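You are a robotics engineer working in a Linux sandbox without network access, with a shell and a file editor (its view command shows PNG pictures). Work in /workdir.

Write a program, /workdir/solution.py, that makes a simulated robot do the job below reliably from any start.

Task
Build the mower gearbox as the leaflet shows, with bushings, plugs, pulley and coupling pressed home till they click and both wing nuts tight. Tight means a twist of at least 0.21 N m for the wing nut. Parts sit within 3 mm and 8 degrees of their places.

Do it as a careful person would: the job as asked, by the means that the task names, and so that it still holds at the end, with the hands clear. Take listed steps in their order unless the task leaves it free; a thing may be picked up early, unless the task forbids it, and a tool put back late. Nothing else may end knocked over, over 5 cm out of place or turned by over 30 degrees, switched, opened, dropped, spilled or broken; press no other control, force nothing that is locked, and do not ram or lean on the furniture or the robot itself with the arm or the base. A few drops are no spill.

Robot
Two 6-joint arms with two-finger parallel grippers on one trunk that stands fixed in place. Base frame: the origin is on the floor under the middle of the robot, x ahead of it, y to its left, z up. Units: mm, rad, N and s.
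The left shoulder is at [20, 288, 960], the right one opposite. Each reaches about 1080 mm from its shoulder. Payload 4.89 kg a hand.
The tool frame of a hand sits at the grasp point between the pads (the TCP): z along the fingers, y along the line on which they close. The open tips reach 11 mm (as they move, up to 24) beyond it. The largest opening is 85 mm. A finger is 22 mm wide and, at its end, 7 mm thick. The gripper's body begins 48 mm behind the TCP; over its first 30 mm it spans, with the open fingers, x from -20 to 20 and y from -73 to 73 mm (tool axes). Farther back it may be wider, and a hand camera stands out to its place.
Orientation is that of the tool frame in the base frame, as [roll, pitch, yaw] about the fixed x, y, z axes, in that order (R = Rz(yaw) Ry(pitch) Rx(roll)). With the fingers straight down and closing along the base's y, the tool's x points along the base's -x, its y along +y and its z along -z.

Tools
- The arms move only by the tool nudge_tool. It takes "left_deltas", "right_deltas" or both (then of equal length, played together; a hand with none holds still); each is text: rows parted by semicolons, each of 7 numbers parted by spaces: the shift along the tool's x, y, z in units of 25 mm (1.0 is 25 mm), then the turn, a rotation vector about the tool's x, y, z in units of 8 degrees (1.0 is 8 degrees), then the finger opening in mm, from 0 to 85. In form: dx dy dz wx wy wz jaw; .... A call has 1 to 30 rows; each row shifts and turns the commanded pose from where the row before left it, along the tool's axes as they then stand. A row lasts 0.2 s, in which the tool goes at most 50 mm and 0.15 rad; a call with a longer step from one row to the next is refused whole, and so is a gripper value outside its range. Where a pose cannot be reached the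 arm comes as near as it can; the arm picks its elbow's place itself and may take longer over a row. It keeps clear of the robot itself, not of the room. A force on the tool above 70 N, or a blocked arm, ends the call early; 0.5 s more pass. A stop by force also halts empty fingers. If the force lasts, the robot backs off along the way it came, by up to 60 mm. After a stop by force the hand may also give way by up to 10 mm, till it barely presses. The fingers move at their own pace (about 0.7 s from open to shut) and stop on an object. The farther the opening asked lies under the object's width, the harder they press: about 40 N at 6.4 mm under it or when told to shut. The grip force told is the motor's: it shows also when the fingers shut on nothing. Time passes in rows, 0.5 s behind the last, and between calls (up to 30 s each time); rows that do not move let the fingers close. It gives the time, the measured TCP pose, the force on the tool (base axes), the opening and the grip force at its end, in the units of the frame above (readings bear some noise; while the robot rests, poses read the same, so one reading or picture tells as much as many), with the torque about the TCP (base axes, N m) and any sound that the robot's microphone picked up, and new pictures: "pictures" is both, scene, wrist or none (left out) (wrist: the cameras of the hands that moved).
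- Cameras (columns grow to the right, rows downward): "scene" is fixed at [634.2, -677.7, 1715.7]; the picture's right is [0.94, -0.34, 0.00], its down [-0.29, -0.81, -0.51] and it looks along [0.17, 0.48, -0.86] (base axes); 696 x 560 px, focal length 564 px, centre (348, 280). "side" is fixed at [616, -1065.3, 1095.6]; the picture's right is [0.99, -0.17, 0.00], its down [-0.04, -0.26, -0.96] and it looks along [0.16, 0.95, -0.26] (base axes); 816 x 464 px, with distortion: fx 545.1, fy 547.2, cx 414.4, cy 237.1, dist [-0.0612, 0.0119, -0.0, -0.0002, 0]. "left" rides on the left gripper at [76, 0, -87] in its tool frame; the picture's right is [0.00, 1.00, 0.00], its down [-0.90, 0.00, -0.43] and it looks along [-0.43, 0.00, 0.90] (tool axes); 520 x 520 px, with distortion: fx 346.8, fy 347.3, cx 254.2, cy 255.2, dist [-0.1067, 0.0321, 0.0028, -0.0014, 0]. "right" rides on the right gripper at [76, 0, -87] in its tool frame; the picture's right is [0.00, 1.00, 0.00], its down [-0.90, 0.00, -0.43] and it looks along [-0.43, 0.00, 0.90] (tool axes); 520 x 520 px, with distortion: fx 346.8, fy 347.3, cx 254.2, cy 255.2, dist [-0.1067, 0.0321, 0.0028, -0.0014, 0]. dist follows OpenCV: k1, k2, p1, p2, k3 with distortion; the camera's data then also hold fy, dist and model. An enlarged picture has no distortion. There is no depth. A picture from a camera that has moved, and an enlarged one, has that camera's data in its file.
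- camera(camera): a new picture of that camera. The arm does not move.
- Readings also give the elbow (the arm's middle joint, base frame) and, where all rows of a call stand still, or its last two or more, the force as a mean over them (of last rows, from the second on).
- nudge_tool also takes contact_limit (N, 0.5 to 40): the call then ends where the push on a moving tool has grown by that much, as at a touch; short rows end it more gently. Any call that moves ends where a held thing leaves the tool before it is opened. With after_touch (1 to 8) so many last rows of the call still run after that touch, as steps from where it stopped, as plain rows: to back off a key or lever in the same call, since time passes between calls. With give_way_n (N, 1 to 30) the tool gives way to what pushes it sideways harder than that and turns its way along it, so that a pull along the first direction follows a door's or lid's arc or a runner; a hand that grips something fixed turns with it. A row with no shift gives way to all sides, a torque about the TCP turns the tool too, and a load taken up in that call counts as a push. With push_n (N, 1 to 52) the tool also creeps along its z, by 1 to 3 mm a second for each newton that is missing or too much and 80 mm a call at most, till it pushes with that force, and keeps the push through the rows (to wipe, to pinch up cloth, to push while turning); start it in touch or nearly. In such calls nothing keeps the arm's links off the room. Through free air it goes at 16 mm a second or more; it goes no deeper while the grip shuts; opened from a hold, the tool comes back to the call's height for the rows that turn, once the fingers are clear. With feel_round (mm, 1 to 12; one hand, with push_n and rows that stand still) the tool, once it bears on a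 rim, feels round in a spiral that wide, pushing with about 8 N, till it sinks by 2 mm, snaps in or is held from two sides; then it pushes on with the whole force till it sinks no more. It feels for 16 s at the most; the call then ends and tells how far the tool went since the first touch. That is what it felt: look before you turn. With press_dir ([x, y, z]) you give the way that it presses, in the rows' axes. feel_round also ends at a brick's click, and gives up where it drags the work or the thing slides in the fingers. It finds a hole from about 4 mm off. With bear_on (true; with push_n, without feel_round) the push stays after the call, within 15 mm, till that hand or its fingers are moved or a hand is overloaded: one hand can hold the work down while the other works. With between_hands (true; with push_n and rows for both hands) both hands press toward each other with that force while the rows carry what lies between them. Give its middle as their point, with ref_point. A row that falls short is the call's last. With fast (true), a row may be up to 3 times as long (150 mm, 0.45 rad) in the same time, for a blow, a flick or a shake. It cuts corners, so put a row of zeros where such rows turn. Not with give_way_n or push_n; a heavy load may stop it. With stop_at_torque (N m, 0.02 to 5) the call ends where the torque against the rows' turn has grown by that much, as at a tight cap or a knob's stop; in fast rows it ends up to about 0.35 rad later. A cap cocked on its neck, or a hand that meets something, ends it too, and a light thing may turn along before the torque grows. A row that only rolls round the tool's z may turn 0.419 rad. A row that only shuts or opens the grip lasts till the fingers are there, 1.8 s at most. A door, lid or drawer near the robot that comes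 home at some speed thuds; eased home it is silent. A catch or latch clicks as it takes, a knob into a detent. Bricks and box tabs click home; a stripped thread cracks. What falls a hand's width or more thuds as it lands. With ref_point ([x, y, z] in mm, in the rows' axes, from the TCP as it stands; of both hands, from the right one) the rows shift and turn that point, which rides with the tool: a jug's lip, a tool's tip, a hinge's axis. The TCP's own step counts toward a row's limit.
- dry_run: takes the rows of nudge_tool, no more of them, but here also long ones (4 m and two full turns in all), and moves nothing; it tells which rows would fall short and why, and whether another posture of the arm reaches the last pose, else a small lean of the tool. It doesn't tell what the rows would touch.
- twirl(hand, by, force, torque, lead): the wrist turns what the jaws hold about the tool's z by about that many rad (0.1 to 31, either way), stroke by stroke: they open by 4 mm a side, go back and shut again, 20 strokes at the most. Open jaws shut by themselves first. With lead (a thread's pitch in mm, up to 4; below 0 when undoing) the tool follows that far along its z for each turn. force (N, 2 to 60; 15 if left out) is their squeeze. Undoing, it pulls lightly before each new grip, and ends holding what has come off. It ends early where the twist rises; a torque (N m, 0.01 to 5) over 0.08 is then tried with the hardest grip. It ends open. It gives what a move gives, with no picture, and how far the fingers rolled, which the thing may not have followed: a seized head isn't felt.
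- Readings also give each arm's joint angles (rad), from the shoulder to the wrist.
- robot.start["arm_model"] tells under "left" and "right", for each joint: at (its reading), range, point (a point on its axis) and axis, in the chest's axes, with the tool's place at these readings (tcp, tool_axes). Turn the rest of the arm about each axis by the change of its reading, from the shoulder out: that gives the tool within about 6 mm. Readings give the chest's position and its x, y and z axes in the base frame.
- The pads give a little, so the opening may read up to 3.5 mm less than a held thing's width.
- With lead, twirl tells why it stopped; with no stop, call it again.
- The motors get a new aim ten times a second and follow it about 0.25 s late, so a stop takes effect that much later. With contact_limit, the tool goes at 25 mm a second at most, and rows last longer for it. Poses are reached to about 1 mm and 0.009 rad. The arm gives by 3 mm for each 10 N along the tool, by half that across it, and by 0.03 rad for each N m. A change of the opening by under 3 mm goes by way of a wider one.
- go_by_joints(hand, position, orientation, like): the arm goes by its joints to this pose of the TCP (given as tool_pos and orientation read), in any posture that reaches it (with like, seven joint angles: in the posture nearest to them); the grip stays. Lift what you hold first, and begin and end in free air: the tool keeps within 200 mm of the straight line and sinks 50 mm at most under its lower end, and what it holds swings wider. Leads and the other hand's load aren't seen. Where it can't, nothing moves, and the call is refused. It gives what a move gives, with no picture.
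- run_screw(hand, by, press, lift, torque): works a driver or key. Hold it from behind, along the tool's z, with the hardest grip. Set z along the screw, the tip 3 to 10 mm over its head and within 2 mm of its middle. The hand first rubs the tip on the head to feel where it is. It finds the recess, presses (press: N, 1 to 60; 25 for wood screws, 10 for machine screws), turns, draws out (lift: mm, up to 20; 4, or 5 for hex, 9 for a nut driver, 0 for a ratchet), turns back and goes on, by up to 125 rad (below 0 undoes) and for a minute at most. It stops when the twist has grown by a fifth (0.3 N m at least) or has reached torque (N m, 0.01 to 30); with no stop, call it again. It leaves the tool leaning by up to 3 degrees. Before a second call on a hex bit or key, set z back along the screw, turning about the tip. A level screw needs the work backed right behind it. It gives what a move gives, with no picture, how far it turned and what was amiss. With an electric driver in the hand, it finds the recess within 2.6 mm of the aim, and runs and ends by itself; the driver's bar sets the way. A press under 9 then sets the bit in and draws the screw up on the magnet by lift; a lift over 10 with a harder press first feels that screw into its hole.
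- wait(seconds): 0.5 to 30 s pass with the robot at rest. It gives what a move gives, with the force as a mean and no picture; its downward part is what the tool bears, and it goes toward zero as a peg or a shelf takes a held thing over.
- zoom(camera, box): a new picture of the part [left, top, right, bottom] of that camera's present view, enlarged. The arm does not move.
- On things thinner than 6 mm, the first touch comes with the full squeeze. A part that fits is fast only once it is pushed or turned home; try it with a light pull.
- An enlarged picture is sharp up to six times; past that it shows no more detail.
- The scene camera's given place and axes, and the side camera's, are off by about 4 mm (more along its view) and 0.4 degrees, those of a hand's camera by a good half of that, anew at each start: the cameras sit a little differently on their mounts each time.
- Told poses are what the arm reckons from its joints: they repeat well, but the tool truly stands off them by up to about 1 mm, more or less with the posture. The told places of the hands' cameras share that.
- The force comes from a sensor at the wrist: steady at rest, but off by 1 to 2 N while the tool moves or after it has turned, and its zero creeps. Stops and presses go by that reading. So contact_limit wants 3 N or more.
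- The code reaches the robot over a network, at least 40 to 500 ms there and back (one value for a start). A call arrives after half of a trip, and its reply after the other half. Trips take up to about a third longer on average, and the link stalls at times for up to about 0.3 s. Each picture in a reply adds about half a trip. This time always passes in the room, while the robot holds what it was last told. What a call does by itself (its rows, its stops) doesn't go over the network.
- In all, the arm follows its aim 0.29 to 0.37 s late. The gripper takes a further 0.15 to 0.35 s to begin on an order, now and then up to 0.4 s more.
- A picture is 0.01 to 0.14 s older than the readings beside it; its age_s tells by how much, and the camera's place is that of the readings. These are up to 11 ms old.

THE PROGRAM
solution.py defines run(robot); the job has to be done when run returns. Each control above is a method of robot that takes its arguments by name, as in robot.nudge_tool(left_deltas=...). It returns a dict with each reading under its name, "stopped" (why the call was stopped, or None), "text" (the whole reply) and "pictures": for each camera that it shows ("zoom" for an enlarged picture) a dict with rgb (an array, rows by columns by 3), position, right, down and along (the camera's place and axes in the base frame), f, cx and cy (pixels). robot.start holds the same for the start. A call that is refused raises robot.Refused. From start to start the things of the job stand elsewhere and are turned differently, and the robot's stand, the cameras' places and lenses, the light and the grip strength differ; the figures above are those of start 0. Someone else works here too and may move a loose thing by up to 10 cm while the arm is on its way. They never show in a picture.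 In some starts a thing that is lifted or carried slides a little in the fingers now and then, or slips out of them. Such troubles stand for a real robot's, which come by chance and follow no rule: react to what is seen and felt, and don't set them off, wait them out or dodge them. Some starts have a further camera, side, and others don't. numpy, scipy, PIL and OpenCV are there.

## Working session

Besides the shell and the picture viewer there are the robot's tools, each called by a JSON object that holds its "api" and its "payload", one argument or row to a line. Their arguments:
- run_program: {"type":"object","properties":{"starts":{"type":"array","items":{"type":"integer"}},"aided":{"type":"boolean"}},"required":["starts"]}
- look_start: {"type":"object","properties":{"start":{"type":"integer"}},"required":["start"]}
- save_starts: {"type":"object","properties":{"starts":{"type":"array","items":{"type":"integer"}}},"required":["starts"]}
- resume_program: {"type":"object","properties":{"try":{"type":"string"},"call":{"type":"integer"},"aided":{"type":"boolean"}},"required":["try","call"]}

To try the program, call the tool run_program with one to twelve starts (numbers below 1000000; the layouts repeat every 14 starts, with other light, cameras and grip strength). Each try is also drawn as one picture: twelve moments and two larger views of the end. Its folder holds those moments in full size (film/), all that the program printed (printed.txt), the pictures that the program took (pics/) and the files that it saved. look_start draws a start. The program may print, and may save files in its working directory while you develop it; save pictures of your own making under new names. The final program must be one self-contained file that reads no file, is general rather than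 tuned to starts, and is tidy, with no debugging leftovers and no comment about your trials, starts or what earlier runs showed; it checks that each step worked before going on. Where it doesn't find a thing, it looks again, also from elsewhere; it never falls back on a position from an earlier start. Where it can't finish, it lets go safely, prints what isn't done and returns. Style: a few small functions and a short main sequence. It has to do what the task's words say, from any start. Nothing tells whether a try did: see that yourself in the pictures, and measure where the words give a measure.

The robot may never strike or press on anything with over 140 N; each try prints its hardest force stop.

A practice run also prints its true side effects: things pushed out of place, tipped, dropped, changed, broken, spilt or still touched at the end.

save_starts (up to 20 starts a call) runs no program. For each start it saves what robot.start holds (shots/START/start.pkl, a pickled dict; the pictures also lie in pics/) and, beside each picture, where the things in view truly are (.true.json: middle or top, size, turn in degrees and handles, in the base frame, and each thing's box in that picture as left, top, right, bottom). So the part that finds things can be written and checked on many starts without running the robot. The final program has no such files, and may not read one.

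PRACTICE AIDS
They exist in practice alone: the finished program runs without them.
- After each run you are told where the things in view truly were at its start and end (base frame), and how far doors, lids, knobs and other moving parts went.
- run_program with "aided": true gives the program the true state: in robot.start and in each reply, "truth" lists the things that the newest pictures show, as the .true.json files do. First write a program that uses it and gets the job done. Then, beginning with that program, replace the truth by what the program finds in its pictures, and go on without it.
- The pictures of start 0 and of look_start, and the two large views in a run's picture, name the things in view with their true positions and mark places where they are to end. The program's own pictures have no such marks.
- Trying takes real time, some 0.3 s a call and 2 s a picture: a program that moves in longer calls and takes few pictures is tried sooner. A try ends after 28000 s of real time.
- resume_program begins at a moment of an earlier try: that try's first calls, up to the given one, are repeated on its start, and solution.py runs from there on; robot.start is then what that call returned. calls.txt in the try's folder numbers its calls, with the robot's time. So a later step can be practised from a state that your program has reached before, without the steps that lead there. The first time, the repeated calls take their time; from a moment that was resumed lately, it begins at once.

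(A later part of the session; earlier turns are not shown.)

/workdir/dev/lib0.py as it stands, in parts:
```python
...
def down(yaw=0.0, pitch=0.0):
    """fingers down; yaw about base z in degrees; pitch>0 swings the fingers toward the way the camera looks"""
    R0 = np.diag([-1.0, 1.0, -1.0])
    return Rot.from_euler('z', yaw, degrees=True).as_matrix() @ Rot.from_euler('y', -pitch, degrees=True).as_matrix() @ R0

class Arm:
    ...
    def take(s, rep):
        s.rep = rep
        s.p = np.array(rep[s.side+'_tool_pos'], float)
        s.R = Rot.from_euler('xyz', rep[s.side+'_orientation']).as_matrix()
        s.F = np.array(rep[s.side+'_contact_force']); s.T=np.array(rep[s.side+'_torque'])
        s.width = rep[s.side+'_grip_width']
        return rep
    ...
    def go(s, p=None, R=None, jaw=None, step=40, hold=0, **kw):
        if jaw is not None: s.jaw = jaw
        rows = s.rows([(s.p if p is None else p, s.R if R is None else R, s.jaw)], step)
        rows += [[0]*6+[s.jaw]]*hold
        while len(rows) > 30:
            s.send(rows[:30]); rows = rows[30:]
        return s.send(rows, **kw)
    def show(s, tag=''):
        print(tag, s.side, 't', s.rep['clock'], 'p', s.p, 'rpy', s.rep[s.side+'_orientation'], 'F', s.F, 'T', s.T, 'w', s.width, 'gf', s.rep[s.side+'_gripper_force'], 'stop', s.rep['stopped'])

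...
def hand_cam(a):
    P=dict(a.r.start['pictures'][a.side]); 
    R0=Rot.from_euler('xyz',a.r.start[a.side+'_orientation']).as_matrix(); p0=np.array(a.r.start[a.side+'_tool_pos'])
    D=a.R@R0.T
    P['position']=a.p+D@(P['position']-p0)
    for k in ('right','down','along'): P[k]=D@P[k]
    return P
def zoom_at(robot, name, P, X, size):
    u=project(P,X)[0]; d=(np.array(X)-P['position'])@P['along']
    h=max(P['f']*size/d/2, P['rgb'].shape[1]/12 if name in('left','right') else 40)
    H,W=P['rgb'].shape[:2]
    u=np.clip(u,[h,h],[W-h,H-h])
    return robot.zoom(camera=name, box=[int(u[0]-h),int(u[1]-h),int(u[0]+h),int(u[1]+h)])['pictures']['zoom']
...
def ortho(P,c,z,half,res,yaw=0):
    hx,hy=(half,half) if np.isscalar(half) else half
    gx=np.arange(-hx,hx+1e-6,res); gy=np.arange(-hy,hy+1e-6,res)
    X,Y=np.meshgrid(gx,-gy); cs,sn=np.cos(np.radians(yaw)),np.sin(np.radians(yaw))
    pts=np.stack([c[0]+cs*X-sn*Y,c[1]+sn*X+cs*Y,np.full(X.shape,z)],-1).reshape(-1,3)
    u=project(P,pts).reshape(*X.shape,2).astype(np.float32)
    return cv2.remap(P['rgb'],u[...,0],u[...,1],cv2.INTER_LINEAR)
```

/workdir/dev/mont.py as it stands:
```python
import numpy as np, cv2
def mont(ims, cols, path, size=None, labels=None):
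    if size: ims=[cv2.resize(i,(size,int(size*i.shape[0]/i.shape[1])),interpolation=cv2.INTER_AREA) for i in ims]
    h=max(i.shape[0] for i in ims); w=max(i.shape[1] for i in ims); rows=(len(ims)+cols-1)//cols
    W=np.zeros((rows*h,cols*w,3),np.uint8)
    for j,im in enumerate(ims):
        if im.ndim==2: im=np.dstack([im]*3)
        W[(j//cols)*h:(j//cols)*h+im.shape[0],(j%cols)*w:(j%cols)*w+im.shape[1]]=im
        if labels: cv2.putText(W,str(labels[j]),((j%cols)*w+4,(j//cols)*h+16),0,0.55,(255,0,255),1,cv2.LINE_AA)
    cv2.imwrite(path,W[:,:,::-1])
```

View /tmp/a.png

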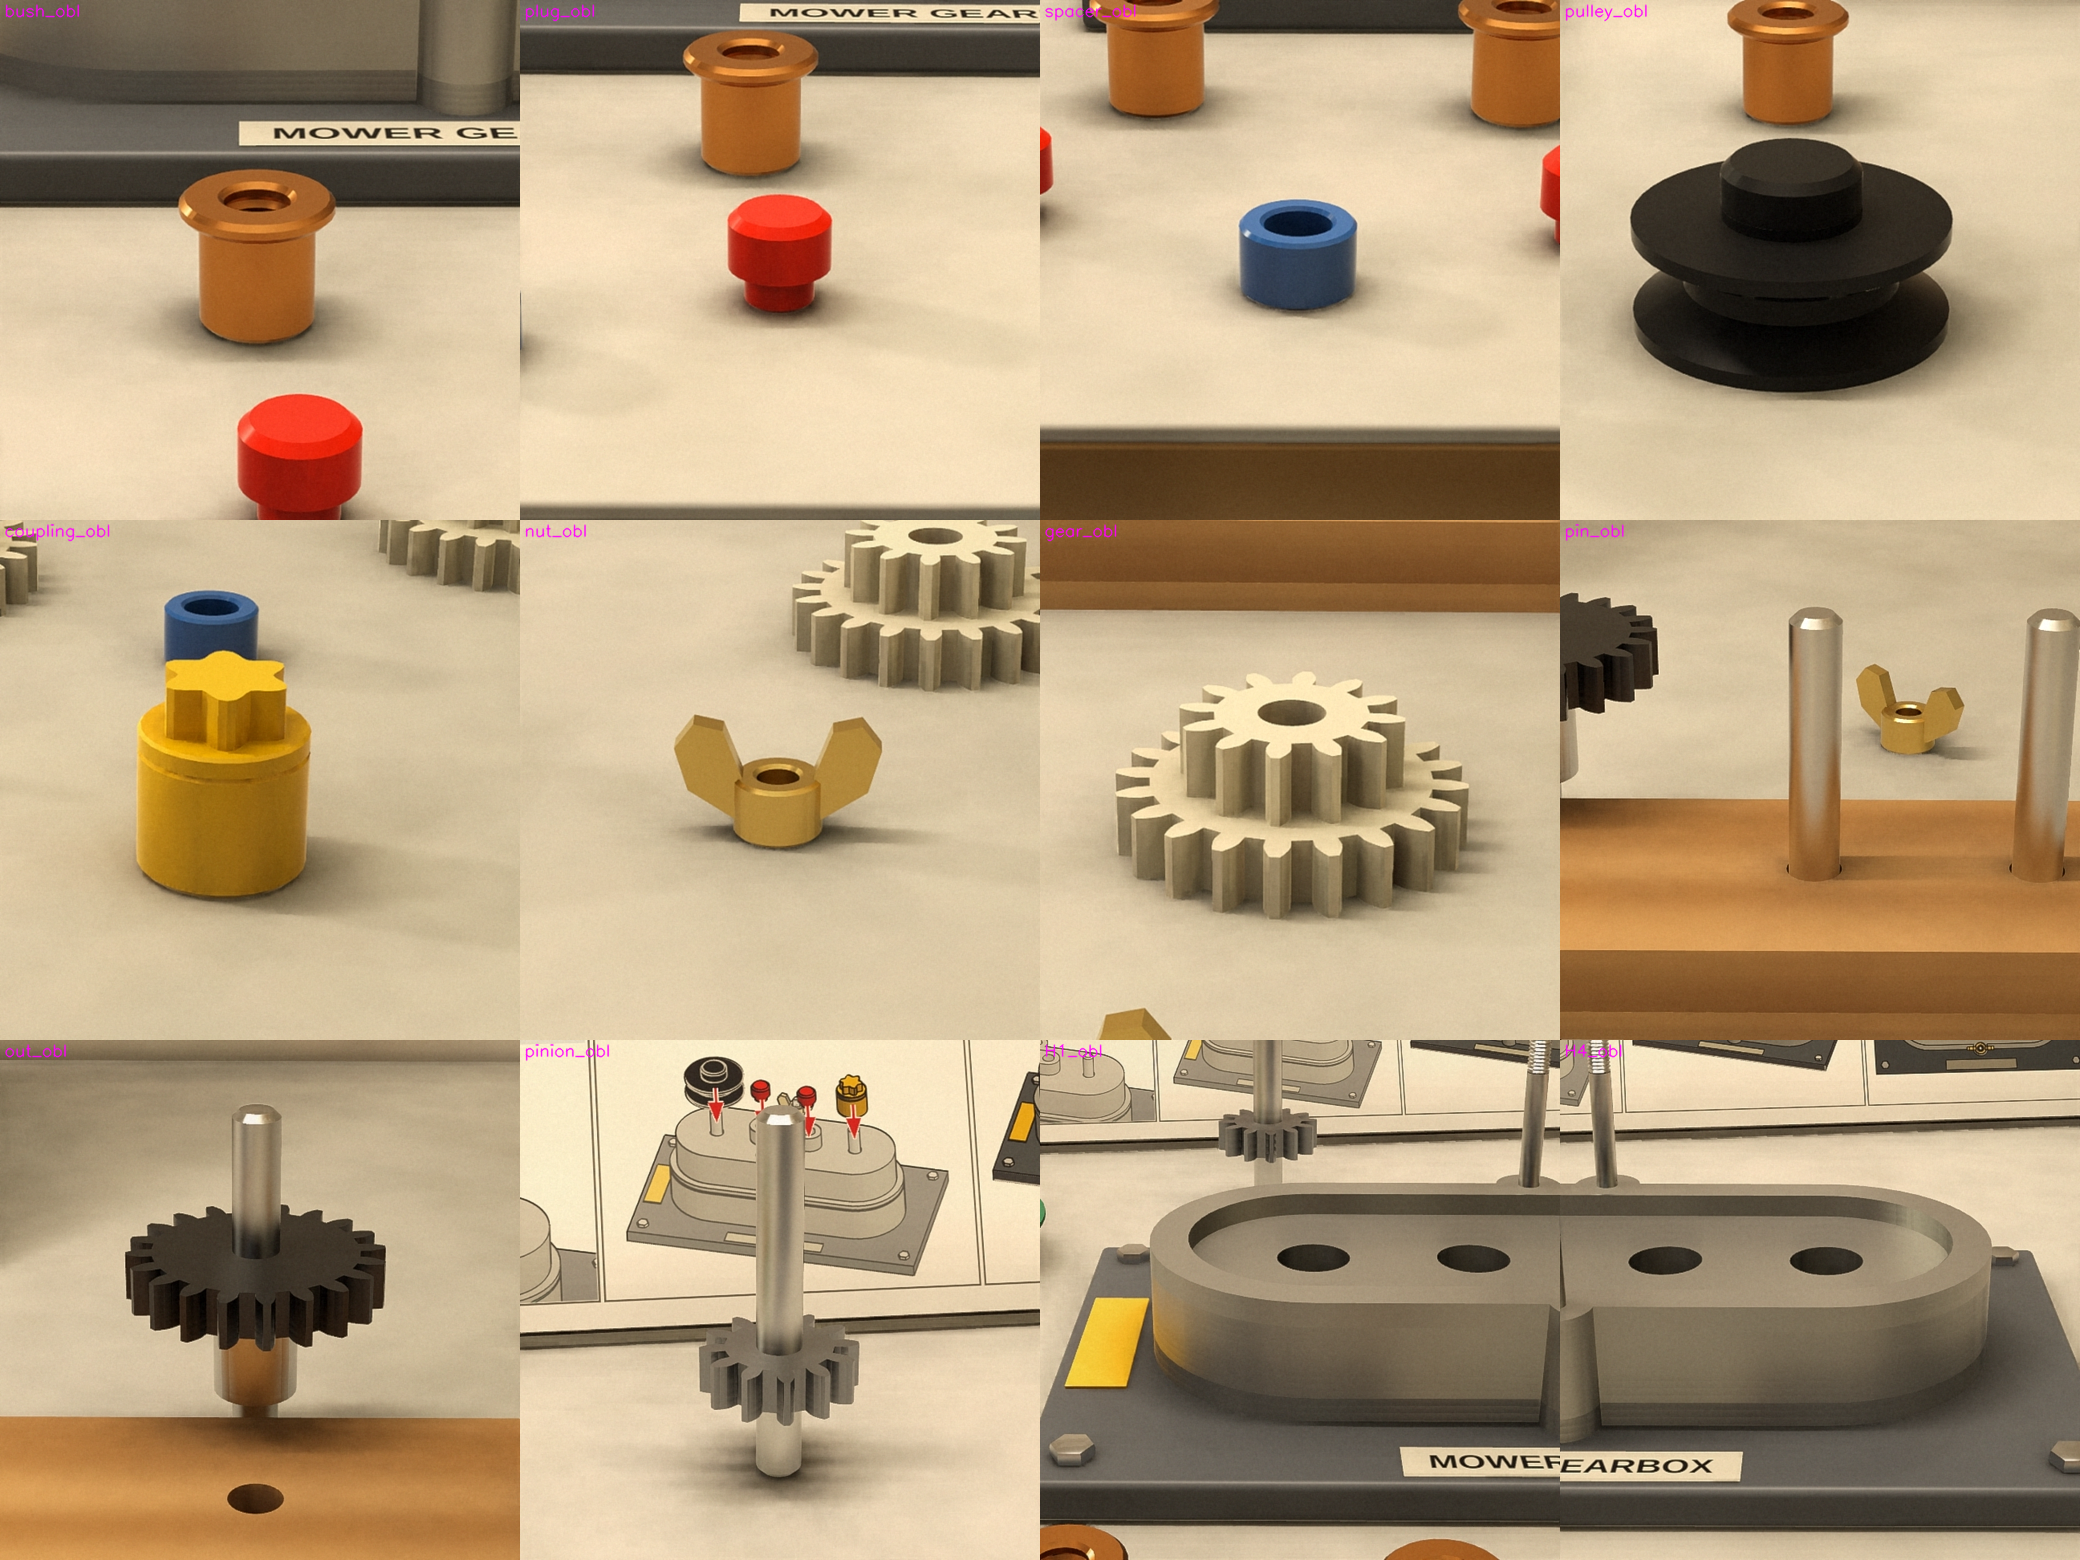

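View /tmp/b.png

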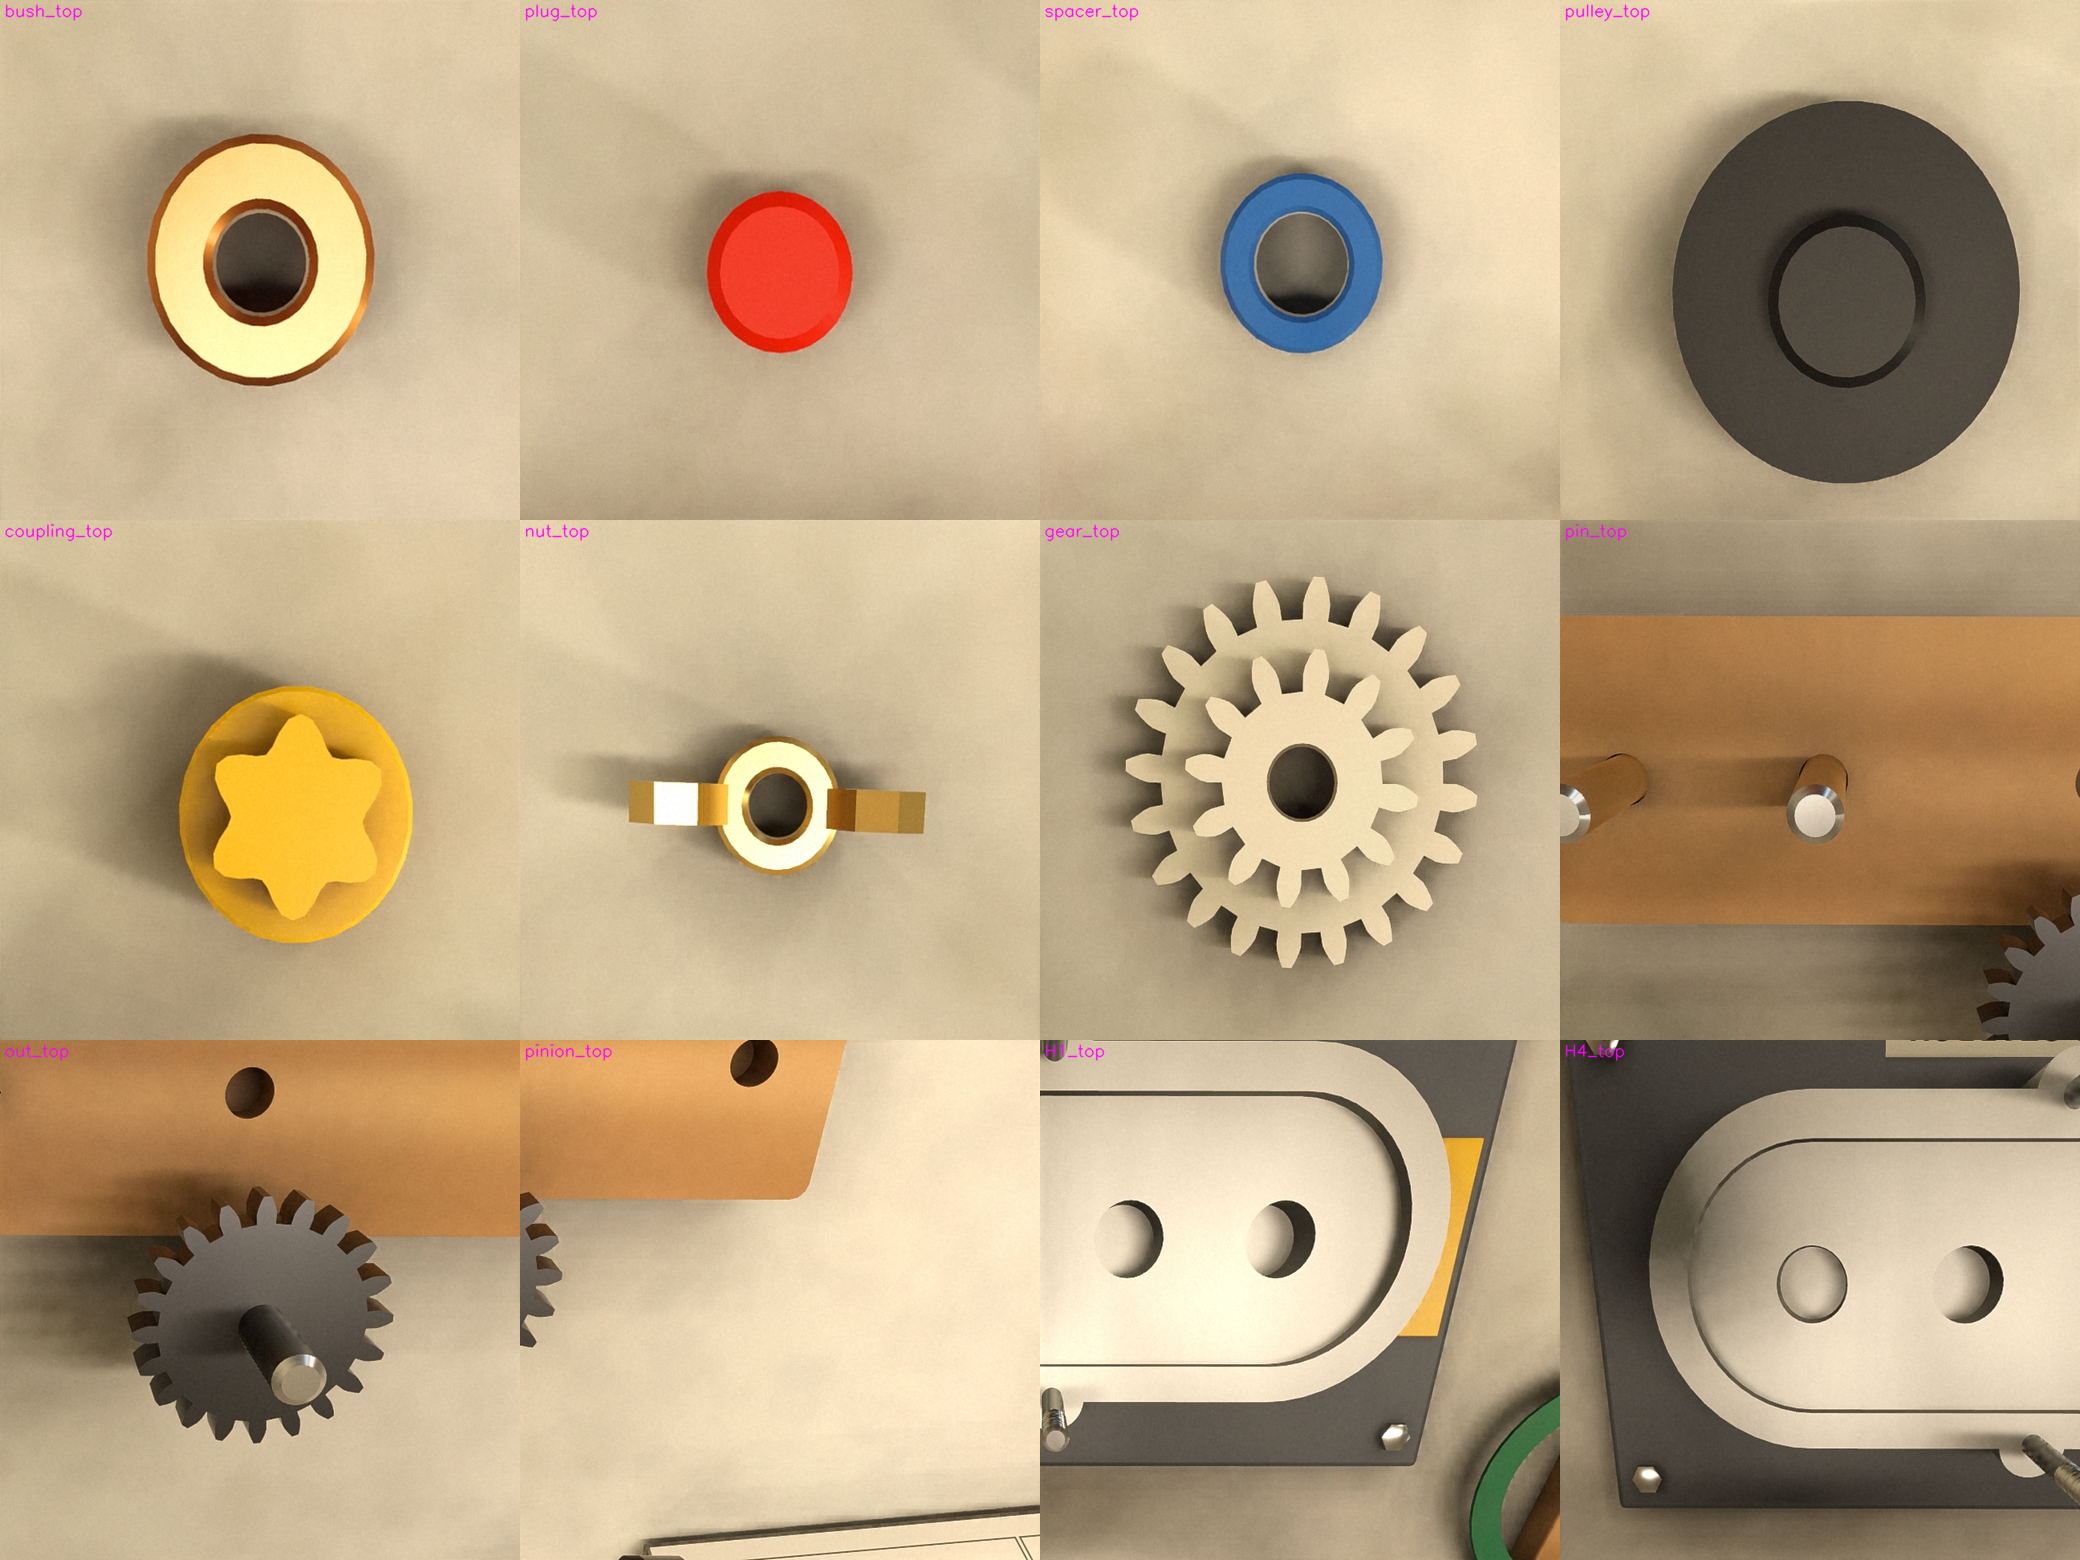

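```bash
cd /workdir/dev; python3 - <<'EOF'
import json
from lib0 import *; from mont import mont
ims=[]
for i in range(14):
    s=pickle.load(open(f'../shots/{i}/start.pkl','rb'))
    th={}
    for c in ['scene','side','left','right']:
        for x in json.load(open(f'../shots/{i}/pics/000_{c}.true.json'))['things']: th[(x['name'],tuple(x['centre']))]=x
    out=[]
    for (n,c),x in sorted(th.items()):
        dr=np.hypot(c[0]-60,c[1]+420); dl=np.hypot(c[0]-60,c[1]-420)
        if min(dr,dl)>915: out.append(f"{n.split()[-2][:3]}{n.split()[-1][:3]}:{min(dr,dl):.0f}{'R' if dr<dl else 'L'}")
    cov=[x for x in th.values() if 'cover' in x['name']][0]; g=[x for x in th.values() if 'gasket' in x['name']][0]
    print(i,' '.join(out),'| cover',cov['centre'][:2],cov['yaw'],'gask',g['centre'][:2],g['yaw'], {x['foot_top_z'][0] for x in th.values()})
    im=ortho(s['pictures']['scene'],(880,-130),750,(620,330),2.0,yaw=-90).copy()
    for sy in (-420,420):
        for rad in (926,):
            cv2.circle(im,(int((620-(sy+130))/2),int((330-(60-880))/2)),rad//2,(255,0,0),1)
    ims.append(im)
mont(ims,3,'/tmp/a.png',labels=list(range(14)))
EOF
```

```text
0 pinsha:987R winnut:962R | cover [715.0, 213.0] -154.0 gask [918.0, 145.0] -100.0 {746.0, 754.0, 740.0}
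1 dougea:957L pinsha:970R sparin:981R | cover [774.0, 359.0] -92.0 gask [930.0, 205.0] -88.0 {746.0, 754.0, 740.0}
2 fibgas:986L flabus:962R greplu:1000R | cover [826.0, 134.0] -88.0 gask [1009.0, 154.0] -107.0 {746.0, 754.0, 740.0}
3 flabus:954L greplu:1008R sparin:989R | cover [763.0, 275.0] 75.0 gask [913.0, 225.0] -84.0 {746.0, 754.0, 740.0}
4 dougea:945R fibgas:966L flabus:987R greplu:964L | cover [724.0, 291.0] 150.0 gask [1006.0, 225.0] -83.0 {746.0, 754.0, 740.0}
5 flabus:928R flabus:982L | cover [716.0, 294.0] 56.0 gask [905.0, 220.0] -84.0 {746.0, 754.0, 740.0}
6 flabus:934L flabus:954L flabus:959R | cover [771.0, 240.0] -87.0 gask [914.0, 240.0] -91.0 {746.0, 754.0, 740.0}
7 axlpin:923R dougea:951R sparin:943L sparin:931R | cover [771.0, 272.0] -84.0 gask [925.0, 237.0] -97.0 {746.0, 754.0, 740.0}
8 dougea:1040R flabus:973L sparin:976R | cover [777.0, 274.0] -93.0 gask [933.0, 247.0] -85.0 {746.0, 754.0, 740.0}
9 axlpin:919R axlpin:939R flabus:932R flabus:967R flabus:971L | cover [728.0, 234.0] 52.0 gask [932.0, 253.0] -90.0 {746.0, 754.0, 740.0}
10 axlpin:920R axlpin:919R pinsha:1027R sparin:979R | cover [756.0, 284.0] 76.0 gask [932.0, 213.0] -83.0 {746.0, 754.0, 740.0}
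11 dougea:955R flabus:974L flabus:932R geasha:919R | cover [759.0, 255.0] -88.0 gask [937.0, 206.0] -98.0 {746.0, 754.0, 740.0}
12 flabus:973L greplu:943L | cover [745.0, 191.0] -85.0 gask [924.0, 232.0] -93.0 {746.0, 754.0, 740.0}
13 geasha:972R sparin:923R | cover [725.0, 231.0] 1.0 gask [948.0, 203.0] -65.0 {746.0, 754.0, 740.0}
```

View /tmp/a.png

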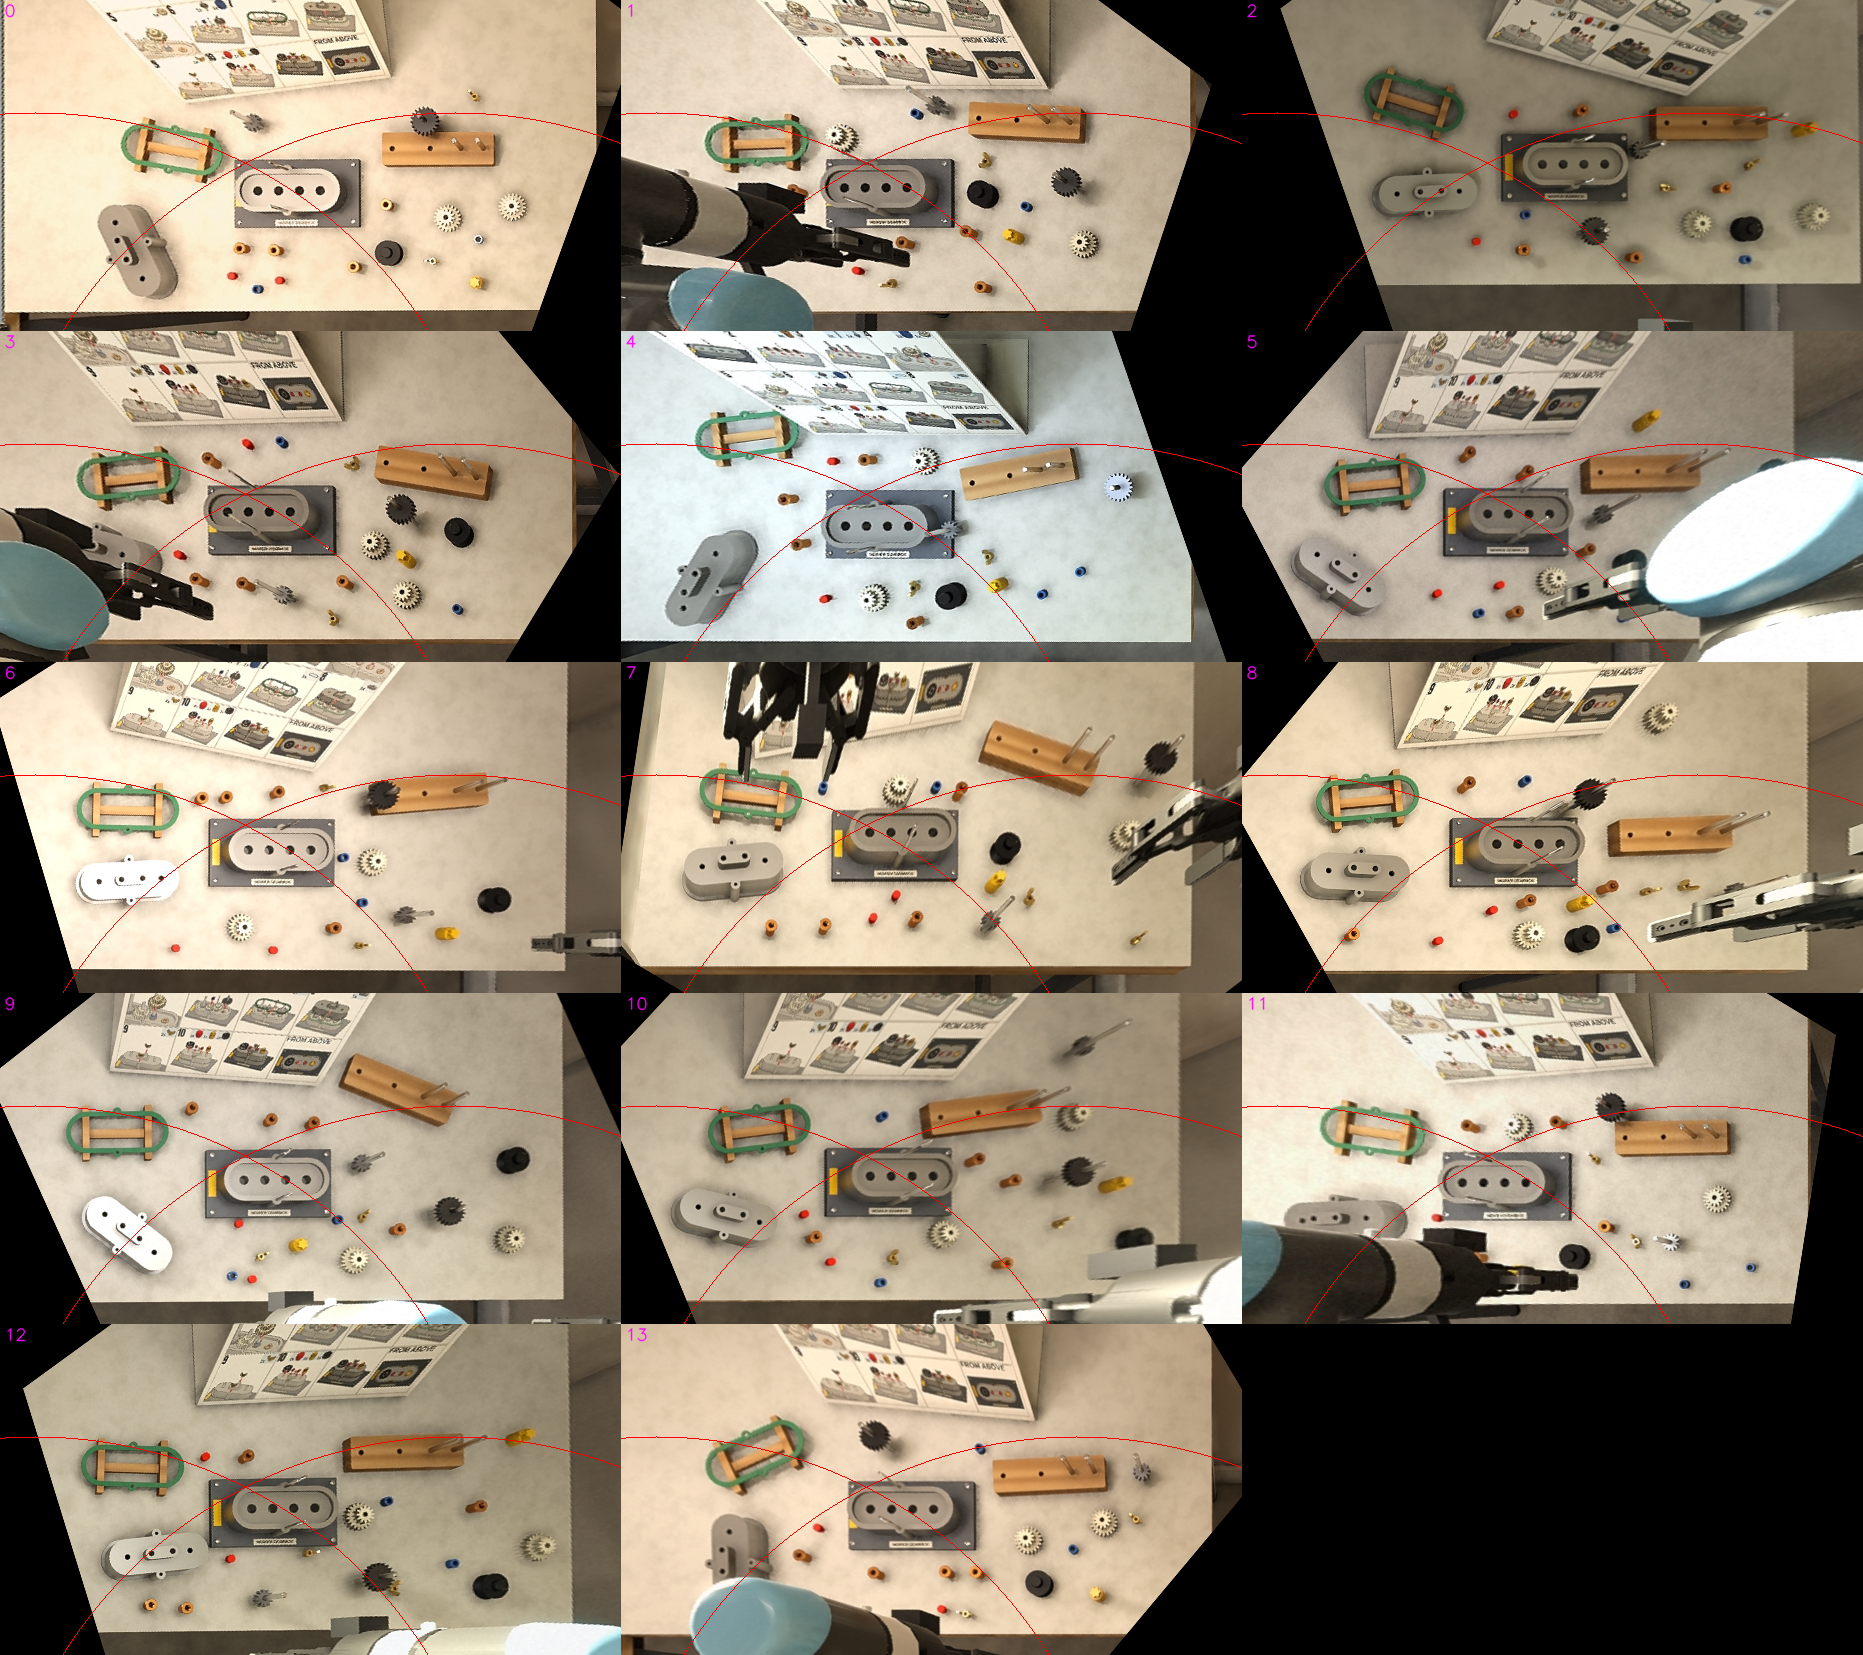

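```bash
cd /workdir/dev
cat > e3.py <<'EOF'
def run(robot):
    a = Arm(robot,'right'); b=Arm(robot,'left')
    b.go([450,450,1100])
    D=[]
    def shot(n,X,s):
        z=zoom_at(robot,'right',hand_cam(a),X,s); D.append(dict(n=n,P=z,p=a.p.copy(),R=a.R.copy(),q=a.rep['right_joint angles']))
    X=(683,-218,750)
    a.go([683,-218,1000])
    for h,yaws in ((830,(0,120,-120)),(950,(-120,0,120))):
        for y in yaws:
            a.go([683,-218,h],down(y),hold=1); a.show(f'{h} {y}'); shot('bush',X,35)
    a.go([760,-150,880],down(0),hold=1); shot('bush',X,35)
    a.go([760,-290,880],down(0),hold=1); shot('bush',X,35)
    # accuracy
    for k in range(4):
        a.go([680,-140,800],down(0),hold=1); a.show('acc')
    for k in range(4):
        a.go(a.p+[0.3,0,0],down(0)); a.show('x+.3')
    for k in range(3):
        a.go(); a.show('zero')
    # touch
    for jaw in (0,25,55,85):
        a.go([660,-140,785],down(0),jaw=jaw,hold=4)
        r=a.go([660,-140,745],step=3,contact_limit=5); a.show(f'touch {jaw}')
        if jaw==0: print(r['text'])
        r=robot.wait(seconds=0.5); a.take(r); a.show('wait')
        a.go([660,-140,785])
    a.go([660,-140,900])
    # base
    for p,R,X in (([830,-60,930],down(0),(825,-60,770)),([830,-140,930],down(0),(825,-140,770)),([700,-100,900],down(0,10),(825,-97,770)),([760,-260,900],down(60,10),(825,-97,770)),([780,-30,900],down(-90,0),(825,-97,770))):
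        a.go(p,R,hold=1); a.show('base'); shot('base',X,230)
    a.go([600,-300,1050],down(0))
    def shot2(n,X,s):
        z=zoom_at(robot,'left',hand_cam(b),X,s); D.append(dict(n=n,P=z,p=b.p.copy(),R=b.R.copy(),q=b.rep['left_joint angles']))
    for p,R in (([780,213,950],down(0)),([640,213,900],down(0,15)),([720,330,900],down(-70,20))):
        b.go(p,R,hold=1); b.show('cover'); shot2('cover',(715,213,770),230)
    for p,R in (([930,170,950],down(0)),([820,145,870],down(0,20)),([860,300,880],down(-70,15))):
        b.go(p,R,hold=1); b.show('gasket'); shot2('gasket',(918,145,755),230)
    pickle.dump(D,open('cal.pkl','wb'))
EOF
cat lib0.py e3.py > ../solution.py
```

```text
(no output)
```

{"api": "run_program", "payload": {
  "starts": [0]
}}

```text
start 0: the program ran to its end; ended at 98 s after 69 calls; force stops 0; side effects: none; picture: runs/006_start0/film.png
truly, at the start (base frame, mm): pinion shaft middle [965.0, -25.0, 782.0], turned -145.0 degrees; output gear shaft middle [958.0, -370.0, 782.0], turned 139.0 degrees; axle pin middle [915.0, -431.0, 779.0], turned -90.0 degrees; double gear middle [779.0, -401.0, 750.0], turned 22.0 degrees; spacer ring middle [639.0, -19.0, 745.0], turned -112.0 degrees; axle pin middle [915.0, -475.0, 779.0], turned -90.0 degrees; double gear middle [800.0, -530.0, 750.0], turned 114.0 degrees; spacer ring middle [736.0, -462.0, 745.0], turned -97.0 degrees; fiber gasket middle [918.0, 145.0, 755.0], turned -100.0 degrees; gearbox cover middle [715.0, 213.0, 764.0], turned -154.0 degrees; flanged bushing middle [716.0, -61.0, 750.0], turned 95.0 degrees; flanged bushing middle [683.0, -218.0, 750.0], turned -75.0 degrees; flanged bushing middle [804.0, -283.0, 750.0], turned -81.0 degrees; flanged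 bushing middle [720.0, 7.0, 750.0], turned 40.0 degrees; wing nut middle [1021.0, -455.0, 749.0], turned 49.0 degrees; grease plug middle [656.0, -66.0, 747.0], turned -103.0 degrees
truly, at the end (base frame, mm): pinion shaft middle [965.0, -25.0, 782.0], turned -145.0 degrees; output gear shaft middle [958.0, -370.0, 782.0], turned 139.0 degrees; axle pin middle [915.0, -431.0, 779.0], turned -90.0 degrees; double gear middle [779.0, -401.0, 750.0], turned 22.0 degrees; spacer ring middle [639.0, -19.0, 745.0], turned -112.0 degrees; axle pin middle [915.0, -475.0, 779.0], turned -90.0 degrees; double gear middle [800.0, -530.0, 750.0], turned 114.0 degrees; spacer ring middle [736.0, -462.0, 745.0], turned -97.0 degrees; fiber gasket middle [918.0, 145.0, 755.0], turned -100.0 degrees; gearbox cover middle [715.0, 213.0, 764.0], turned -154.0 degrees; flanged bushing middle [716.0, -61.0, 750.0], turned 95.0 degrees; flanged bushing middle [683.0, -218.0, 750.0], turned -75.0 degrees; flanged bushing middle [804.0, -283.0, 750.0], turned -81.0 degrees; flanged bushing middle [720.0, 7.0, 750.0], turned 40.0 degrees; wing nut middle [1021.0, -455.0, 749.0], turned 49.0 degrees; grease plug middle [656.0, -66.0, 747.0], turned -103.0 degrees
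anded pose now lies on the row's line, as far along as the tool got
wait right t 48.8 p [ 659.9 -140.3  763.9] rpy [3.138, 0.0, 3.138] F [ 0.4 -0.2  1.1] T [0.02 0.04 0.  ] w 24.8 gf 0.0 stop None
touch 55 right t 54.4 p [ 661.1 -140.   760. ] rpy [3.141, -0.002, -3.14] F [-0.3 -0.3  1.1] T [ 0.   -0.06  0.  ] w 54.8 gf 0.0 stop stopped in row 11 (right hand): the force on the tool changed by as much as was asked; the commanded pose now lies on the row's line, as far along as the tool got
wait right t 55.5 p [ 661.  -139.9  760. ] rpy [3.141, -0.002, -3.14] F [-0.1 -0.2  0.5] T [ 0.01 -0.03  0.01] w 54.8 gf 0.1 stop None
touch 85 right t 61.8 p [ 659.9 -140.4  750.9] rpy [3.141, -0.002, -3.14] F [-0.7 -0.2  1.5] T [-0.04 -0.07  0.03] w 85.2 gf 0.1 stop stopped in row 14 (right hand): the force on the tool changed by as much as was asked; the commanded pose now lies on the row's line, as far along as the tool got
wait right t 62.9 p [ 659.9 -140.3  750.9] rpy [3.141, -0.002, -3.14] F [-0.5 -0.4  1.2] T [ 0.   -0.05  0.01] w 85.2 gf 0.0 stop None
base right t 67.3 p [829.6 -59.8 930.3] rpy [-3.135, 0.003, -3.14] F [-0.3  0.   0.7] T [-0.02 -0.06  0.  ] w 84.8 gf 0.1 stop None
base right t 69.1 p [ 830.3 -139.8  930.1] rpy [3.136, -0.002, -3.14] F [-0.4  0.   0. ] T [-0.01 -0.02  0.  ] w 84.8 gf 0.1 stop None
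base right t 71.0 p [ 700.2 -100.1  899.3] rpy [-3.14, 0.178, 3.136] F [-0.3  0.   0. ] T [-0.01 -0.02  0.02] w 84.8 gf 0.0 stop None
base right t 73.7 p [ 759.6 -259.7  900.3] rpy [3.14, 0.176, -2.094] F [1.6 2.2 1.4] T [-0.28  0.27  0.02] w 84.8 gf 0.0 stop None
base right t 78.7 p [780.  -29.6 899. ] rpy [-3.138, 0.007, 1.571] F [-2.7 -2.1 -1.7] T [ 0.23 -0.37  0.01] w 84.8 gf 0.0 stop None
cover left t 85.2 p [780.1 214.2 947.8] rpy [3.14, -0.002, 3.14] F [ 0.7 -0.1  0.3] T [0.01 0.12 0.  ] w 85.2 gf 0.1 stop None
cover left t 87.1 p [640.3 213.2 900.7] rpy [-3.141, 0.26, 3.142] F [ 1.1 -0.3  0.5] T [0.04 0.16 0.03] w 85.2 gf 0.1 stop None
cover left t 90.0 p [720.  330.6 900.4] rpy [3.138, 0.349, 1.923] F [ 3.8  2.4 -0.8] T [-0.39  0.48 -0.2 ] w 85.2 gf 0.1 stop None
gasket left t 93.1 p [923.  174.1 946.8] rpy [-3.138, 0.011, 3.103] F [0.7 0.2 0. ] T [-0.02  0.11 -0.01] w 85.2 gf 0.1 stop None
gasket left t 95.2 p [819.8 145.1 871.4] rpy [-3.14, 0.349, -3.14] F [ 1.  -0.2  0.7] T [0.02 0.13 0.02] w 85.2 gf 0.0 stop None
gasket left t 98.2 p [859.6 300.4 879.5] rpy [3.14, 0.264, 1.92] F [ 3.2  2.4 -0.8] T [-0.39  0.42 -0.11] w 85.2 gf 0.0 stop None
```

```bash
cd /workdir; cut -c1-150 runs/006_start0/printed.txt | head -48 | grep -v -e elbow -e chest -e '^left'; cd dev; python3 - <<'EOF'
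from lib0 import *; from mont import mont
D=pickle.load(open('../runs/006_start0/cal.pkl','rb'))
E=[d for d in D if d['n']!='bush']
mont([d['P']['rgb'] for d in E],4,'/tmp/a.png',labels=[i for i,d in enumerate(D) if d['n']!='bush'])
EOF
```

```text
830 0 right t 6.4 p [ 682.5 -217.4  830.1] rpy [3.142, -0.002, -3.142] F [ 0.2 -0.2  0.4] T [0.03 0.03 0.02] w 85.2 gf 0.2 stop None
830 120 right t 10.5 p [ 683.5 -218.3  830.4] rpy [-3.135, 0.0, -1.047] F [4.  2.7 2.3] T [-0.34  0.56 -0.03] w 85.2 gf 0.1 stop None
830 -120 right t 13.2 p [ 682.8 -216.3  830.4] rpy [3.14, 0.004, 0.03] F [4.4 2.8 2.5] T [-0.31  0.61 -0.01] w 85.2 gf 0.2 stop None
950 -120 right t 14.4 p [ 682.9 -216.1  831.5] rpy [3.14, 0.004, 0.03] F [4.6 2.9 2.6] T [-0.33  0.63  0.  ] w 85.2 gf 0.1 stop None
950 0 right t 15.5 p [ 682.3 -215.   831.6] rpy [3.14, 0.004, 0.03] F [4.5 2.6 2.5] T [-0.3   0.61 -0.03] w 85.2 gf 0.0 stop None
950 120 right t 18.2 p [ 682.1 -217.   949.8] rpy [-3.14, -0.012, -1.044] F [3.9 2.5 1.8] T [-0.3   0.55 -0.05] w 85.2 gf 0.1 stop None
acc right t 26.4 p [ 680.2 -140.3  799.3] rpy [3.14, 0.003, 3.138] F [ 0.6 -0.2  0.5] T [ 0.02  0.07 -0.02] w 85.2 gf 0.1 stop None
acc right t 27.6 p [ 680.  -140.3  800.3] rpy [-3.135, 0.0, -3.137] F [0.6 0.2 0.5] T [-0.01  0.09  0.  ] w 85.2 gf 0.1 stop None
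acc right t 28.8 p [ 679.5 -139.3  799.6] rpy [3.14, 0.004, 3.138] F [ 0.2 -0.1 -0.1] T [0.02 0.03 0.  ] w 85.2 gf 0.0 stop None
acc right t 30.0 p [ 680.5 -139.7  799.5] rpy [3.136, -0.005, 3.138] F [ 0.3 -0.3 -0.1] T [0.04 0.03 0.  ] w 85.2 gf 0.0 stop None
x+.3 right t 31.0 p [ 680.5 -139.5  800.3] rpy [-3.135, 0.0, -3.135] F [0.4 0.2 0.1] T [-0.05  0.04 -0.01] w 85.2 gf 0.0 stop None
x+.3 right t 31.9 p [ 680.4 -139.7  800.3] rpy [3.14, 0.003, 3.14] F [ 0.  -0.4  0.1] T [ 0.03 -0.01  0.  ] w 85.2 gf 0.0 stop None
x+.3 right t 32.9 p [ 681.3 -139.8  800.7] rpy [3.138, -0.002, 3.14] F [-0.2 -0.1 -0.2] T [0. 0. 0.] w 85.2 gf 0.0 stop None
x+.3 right t 33.9 p [ 681.2 -139.8  800.6] rpy [3.137, -0.005, 3.14] F [ 0.3 -0.2  0. ] T [0.01 0.04 0.01] w 85.2 gf 0.0 stop None
zero right t 34.9 p [ 681.2 -139.8  800.7] rpy [3.137, -0.005, 3.14] F [ 0.1 -0.1  0. ] T [-0.01  0.02  0.01] w 85.2 gf 0.1 stop None
zero right t 35.9 p [ 681.2 -139.8  800.7] rpy [3.137, -0.005, 3.14] F [ 0.1  0.  -0.1] T [-0.01  0.01  0.01] w 85.2 gf 0.2 stop None
zero right t 36.9 p [ 681.2 -139.8  800.7] rpy [3.137, -0.005, 3.14] F [ 0.1 -0.1  0.1] T [ 0.    0.01 -0.01] w 85.2 gf 0.1 stop None
touch 0 right t 41.2 p [ 661.1 -139.7  764. ] rpy [-3.134, 0.004, -3.136] F [ 0.1 -0.1  1.6] T [0.05 0.06 0.  ] w 0.0 gf 30.0 stop stopped in row 10 (
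clock: 41.2
right_tool_pos: [661.1, -139.7, 764.0]
right_orientation: [-3.134, 0.004, -3.136]
right_contact_force: [0.1, -0.1, 1.6]
right_torque: [0.05, 0.06, 0.0]
right_grip_width: 0.0
right_gripper_force: 30.0
right_joint angles: [0.236, 0.7, 0.0, 1.663, 2.367, 1.578, 0.23]
right joints allow a turn about the tool's z of: [2.793, -3.142]
stopped in row 10 (right hand): the force on the tool changed by as much as was asked; the commanded pose now lies on the row's line, as far along as 
wait right t 42.3 p [ 661.1 -139.7  764. ] rpy [-3.134, 0.005, -3.136] F [0.  0.1 0.5] T [-0.01  0.01 -0.02] w 0.0 gf 29.5 stop None
touch 25 right t 47.7 p [ 659.9 -140.2  763.8] rpy [3.138, -0.002, 3.138] F [ 0.6 -0.5  1.5] T [0.04 0.07 0.01] w 24.8 gf 0.2 stop stopped in row 10 (
wait right t 48.8 p [ 659.9 -140.3  763.9] rpy [3.138, 0.0, 3.138] F [ 0.4 -0.2  1.1] T [0.02 0.04 0.  ] w 24.8 gf 0.0 stop None
touch 55 right t 54.4 p [ 661.1 -140.   760. ] rpy [3.141, -0.002, -3.14] F [-0.3 -0.3  1.1] T [ 0.   -0.06  0.  ] w 54.8 gf 0.0 stop stopped in row 1
wait right t 55.5 p [ 661.  -139.9  760. ] rpy [3.141, -0.002, -3.14] F [-0.1 -0.2  0.5] T [ 0.01 -0.03  0.01] w 54.8 gf 0.1 stop None
touch 85 right t 61.8 p [ 659.9 -140.4  750.9] rpy [3.141, -0.002, -3.14] F [-0.7 -0.2  1.5] T [-0.04 -0.07  0.03] w 85.2 gf 0.1 stop stopped in row 1
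wait right t 62.9 p [ 659.9 -140.3  750.9] rpy [3.141, -0.002, -3.14] F [-0.5 -0.4  1.2] T [ 0.   -0.05  0.01] w 85.2 gf 0.0 stop None
base right t 67.3 p [829.6 -59.8 930.3] rpy [-3.135, 0.003, -3.14] F [-0.3  0.   0.7] T [-0.02 -0.06  0.  ] w 84.8 gf 0.1 stop None
base right t 69.1 p [ 830.3 -139.8  930.1] rpy [3.136, -0.002, -3.14] F [-0.4  0.   0. ] T [-0.01 -0.02  0.  ] w 84.8 gf 0.1 stop None
```

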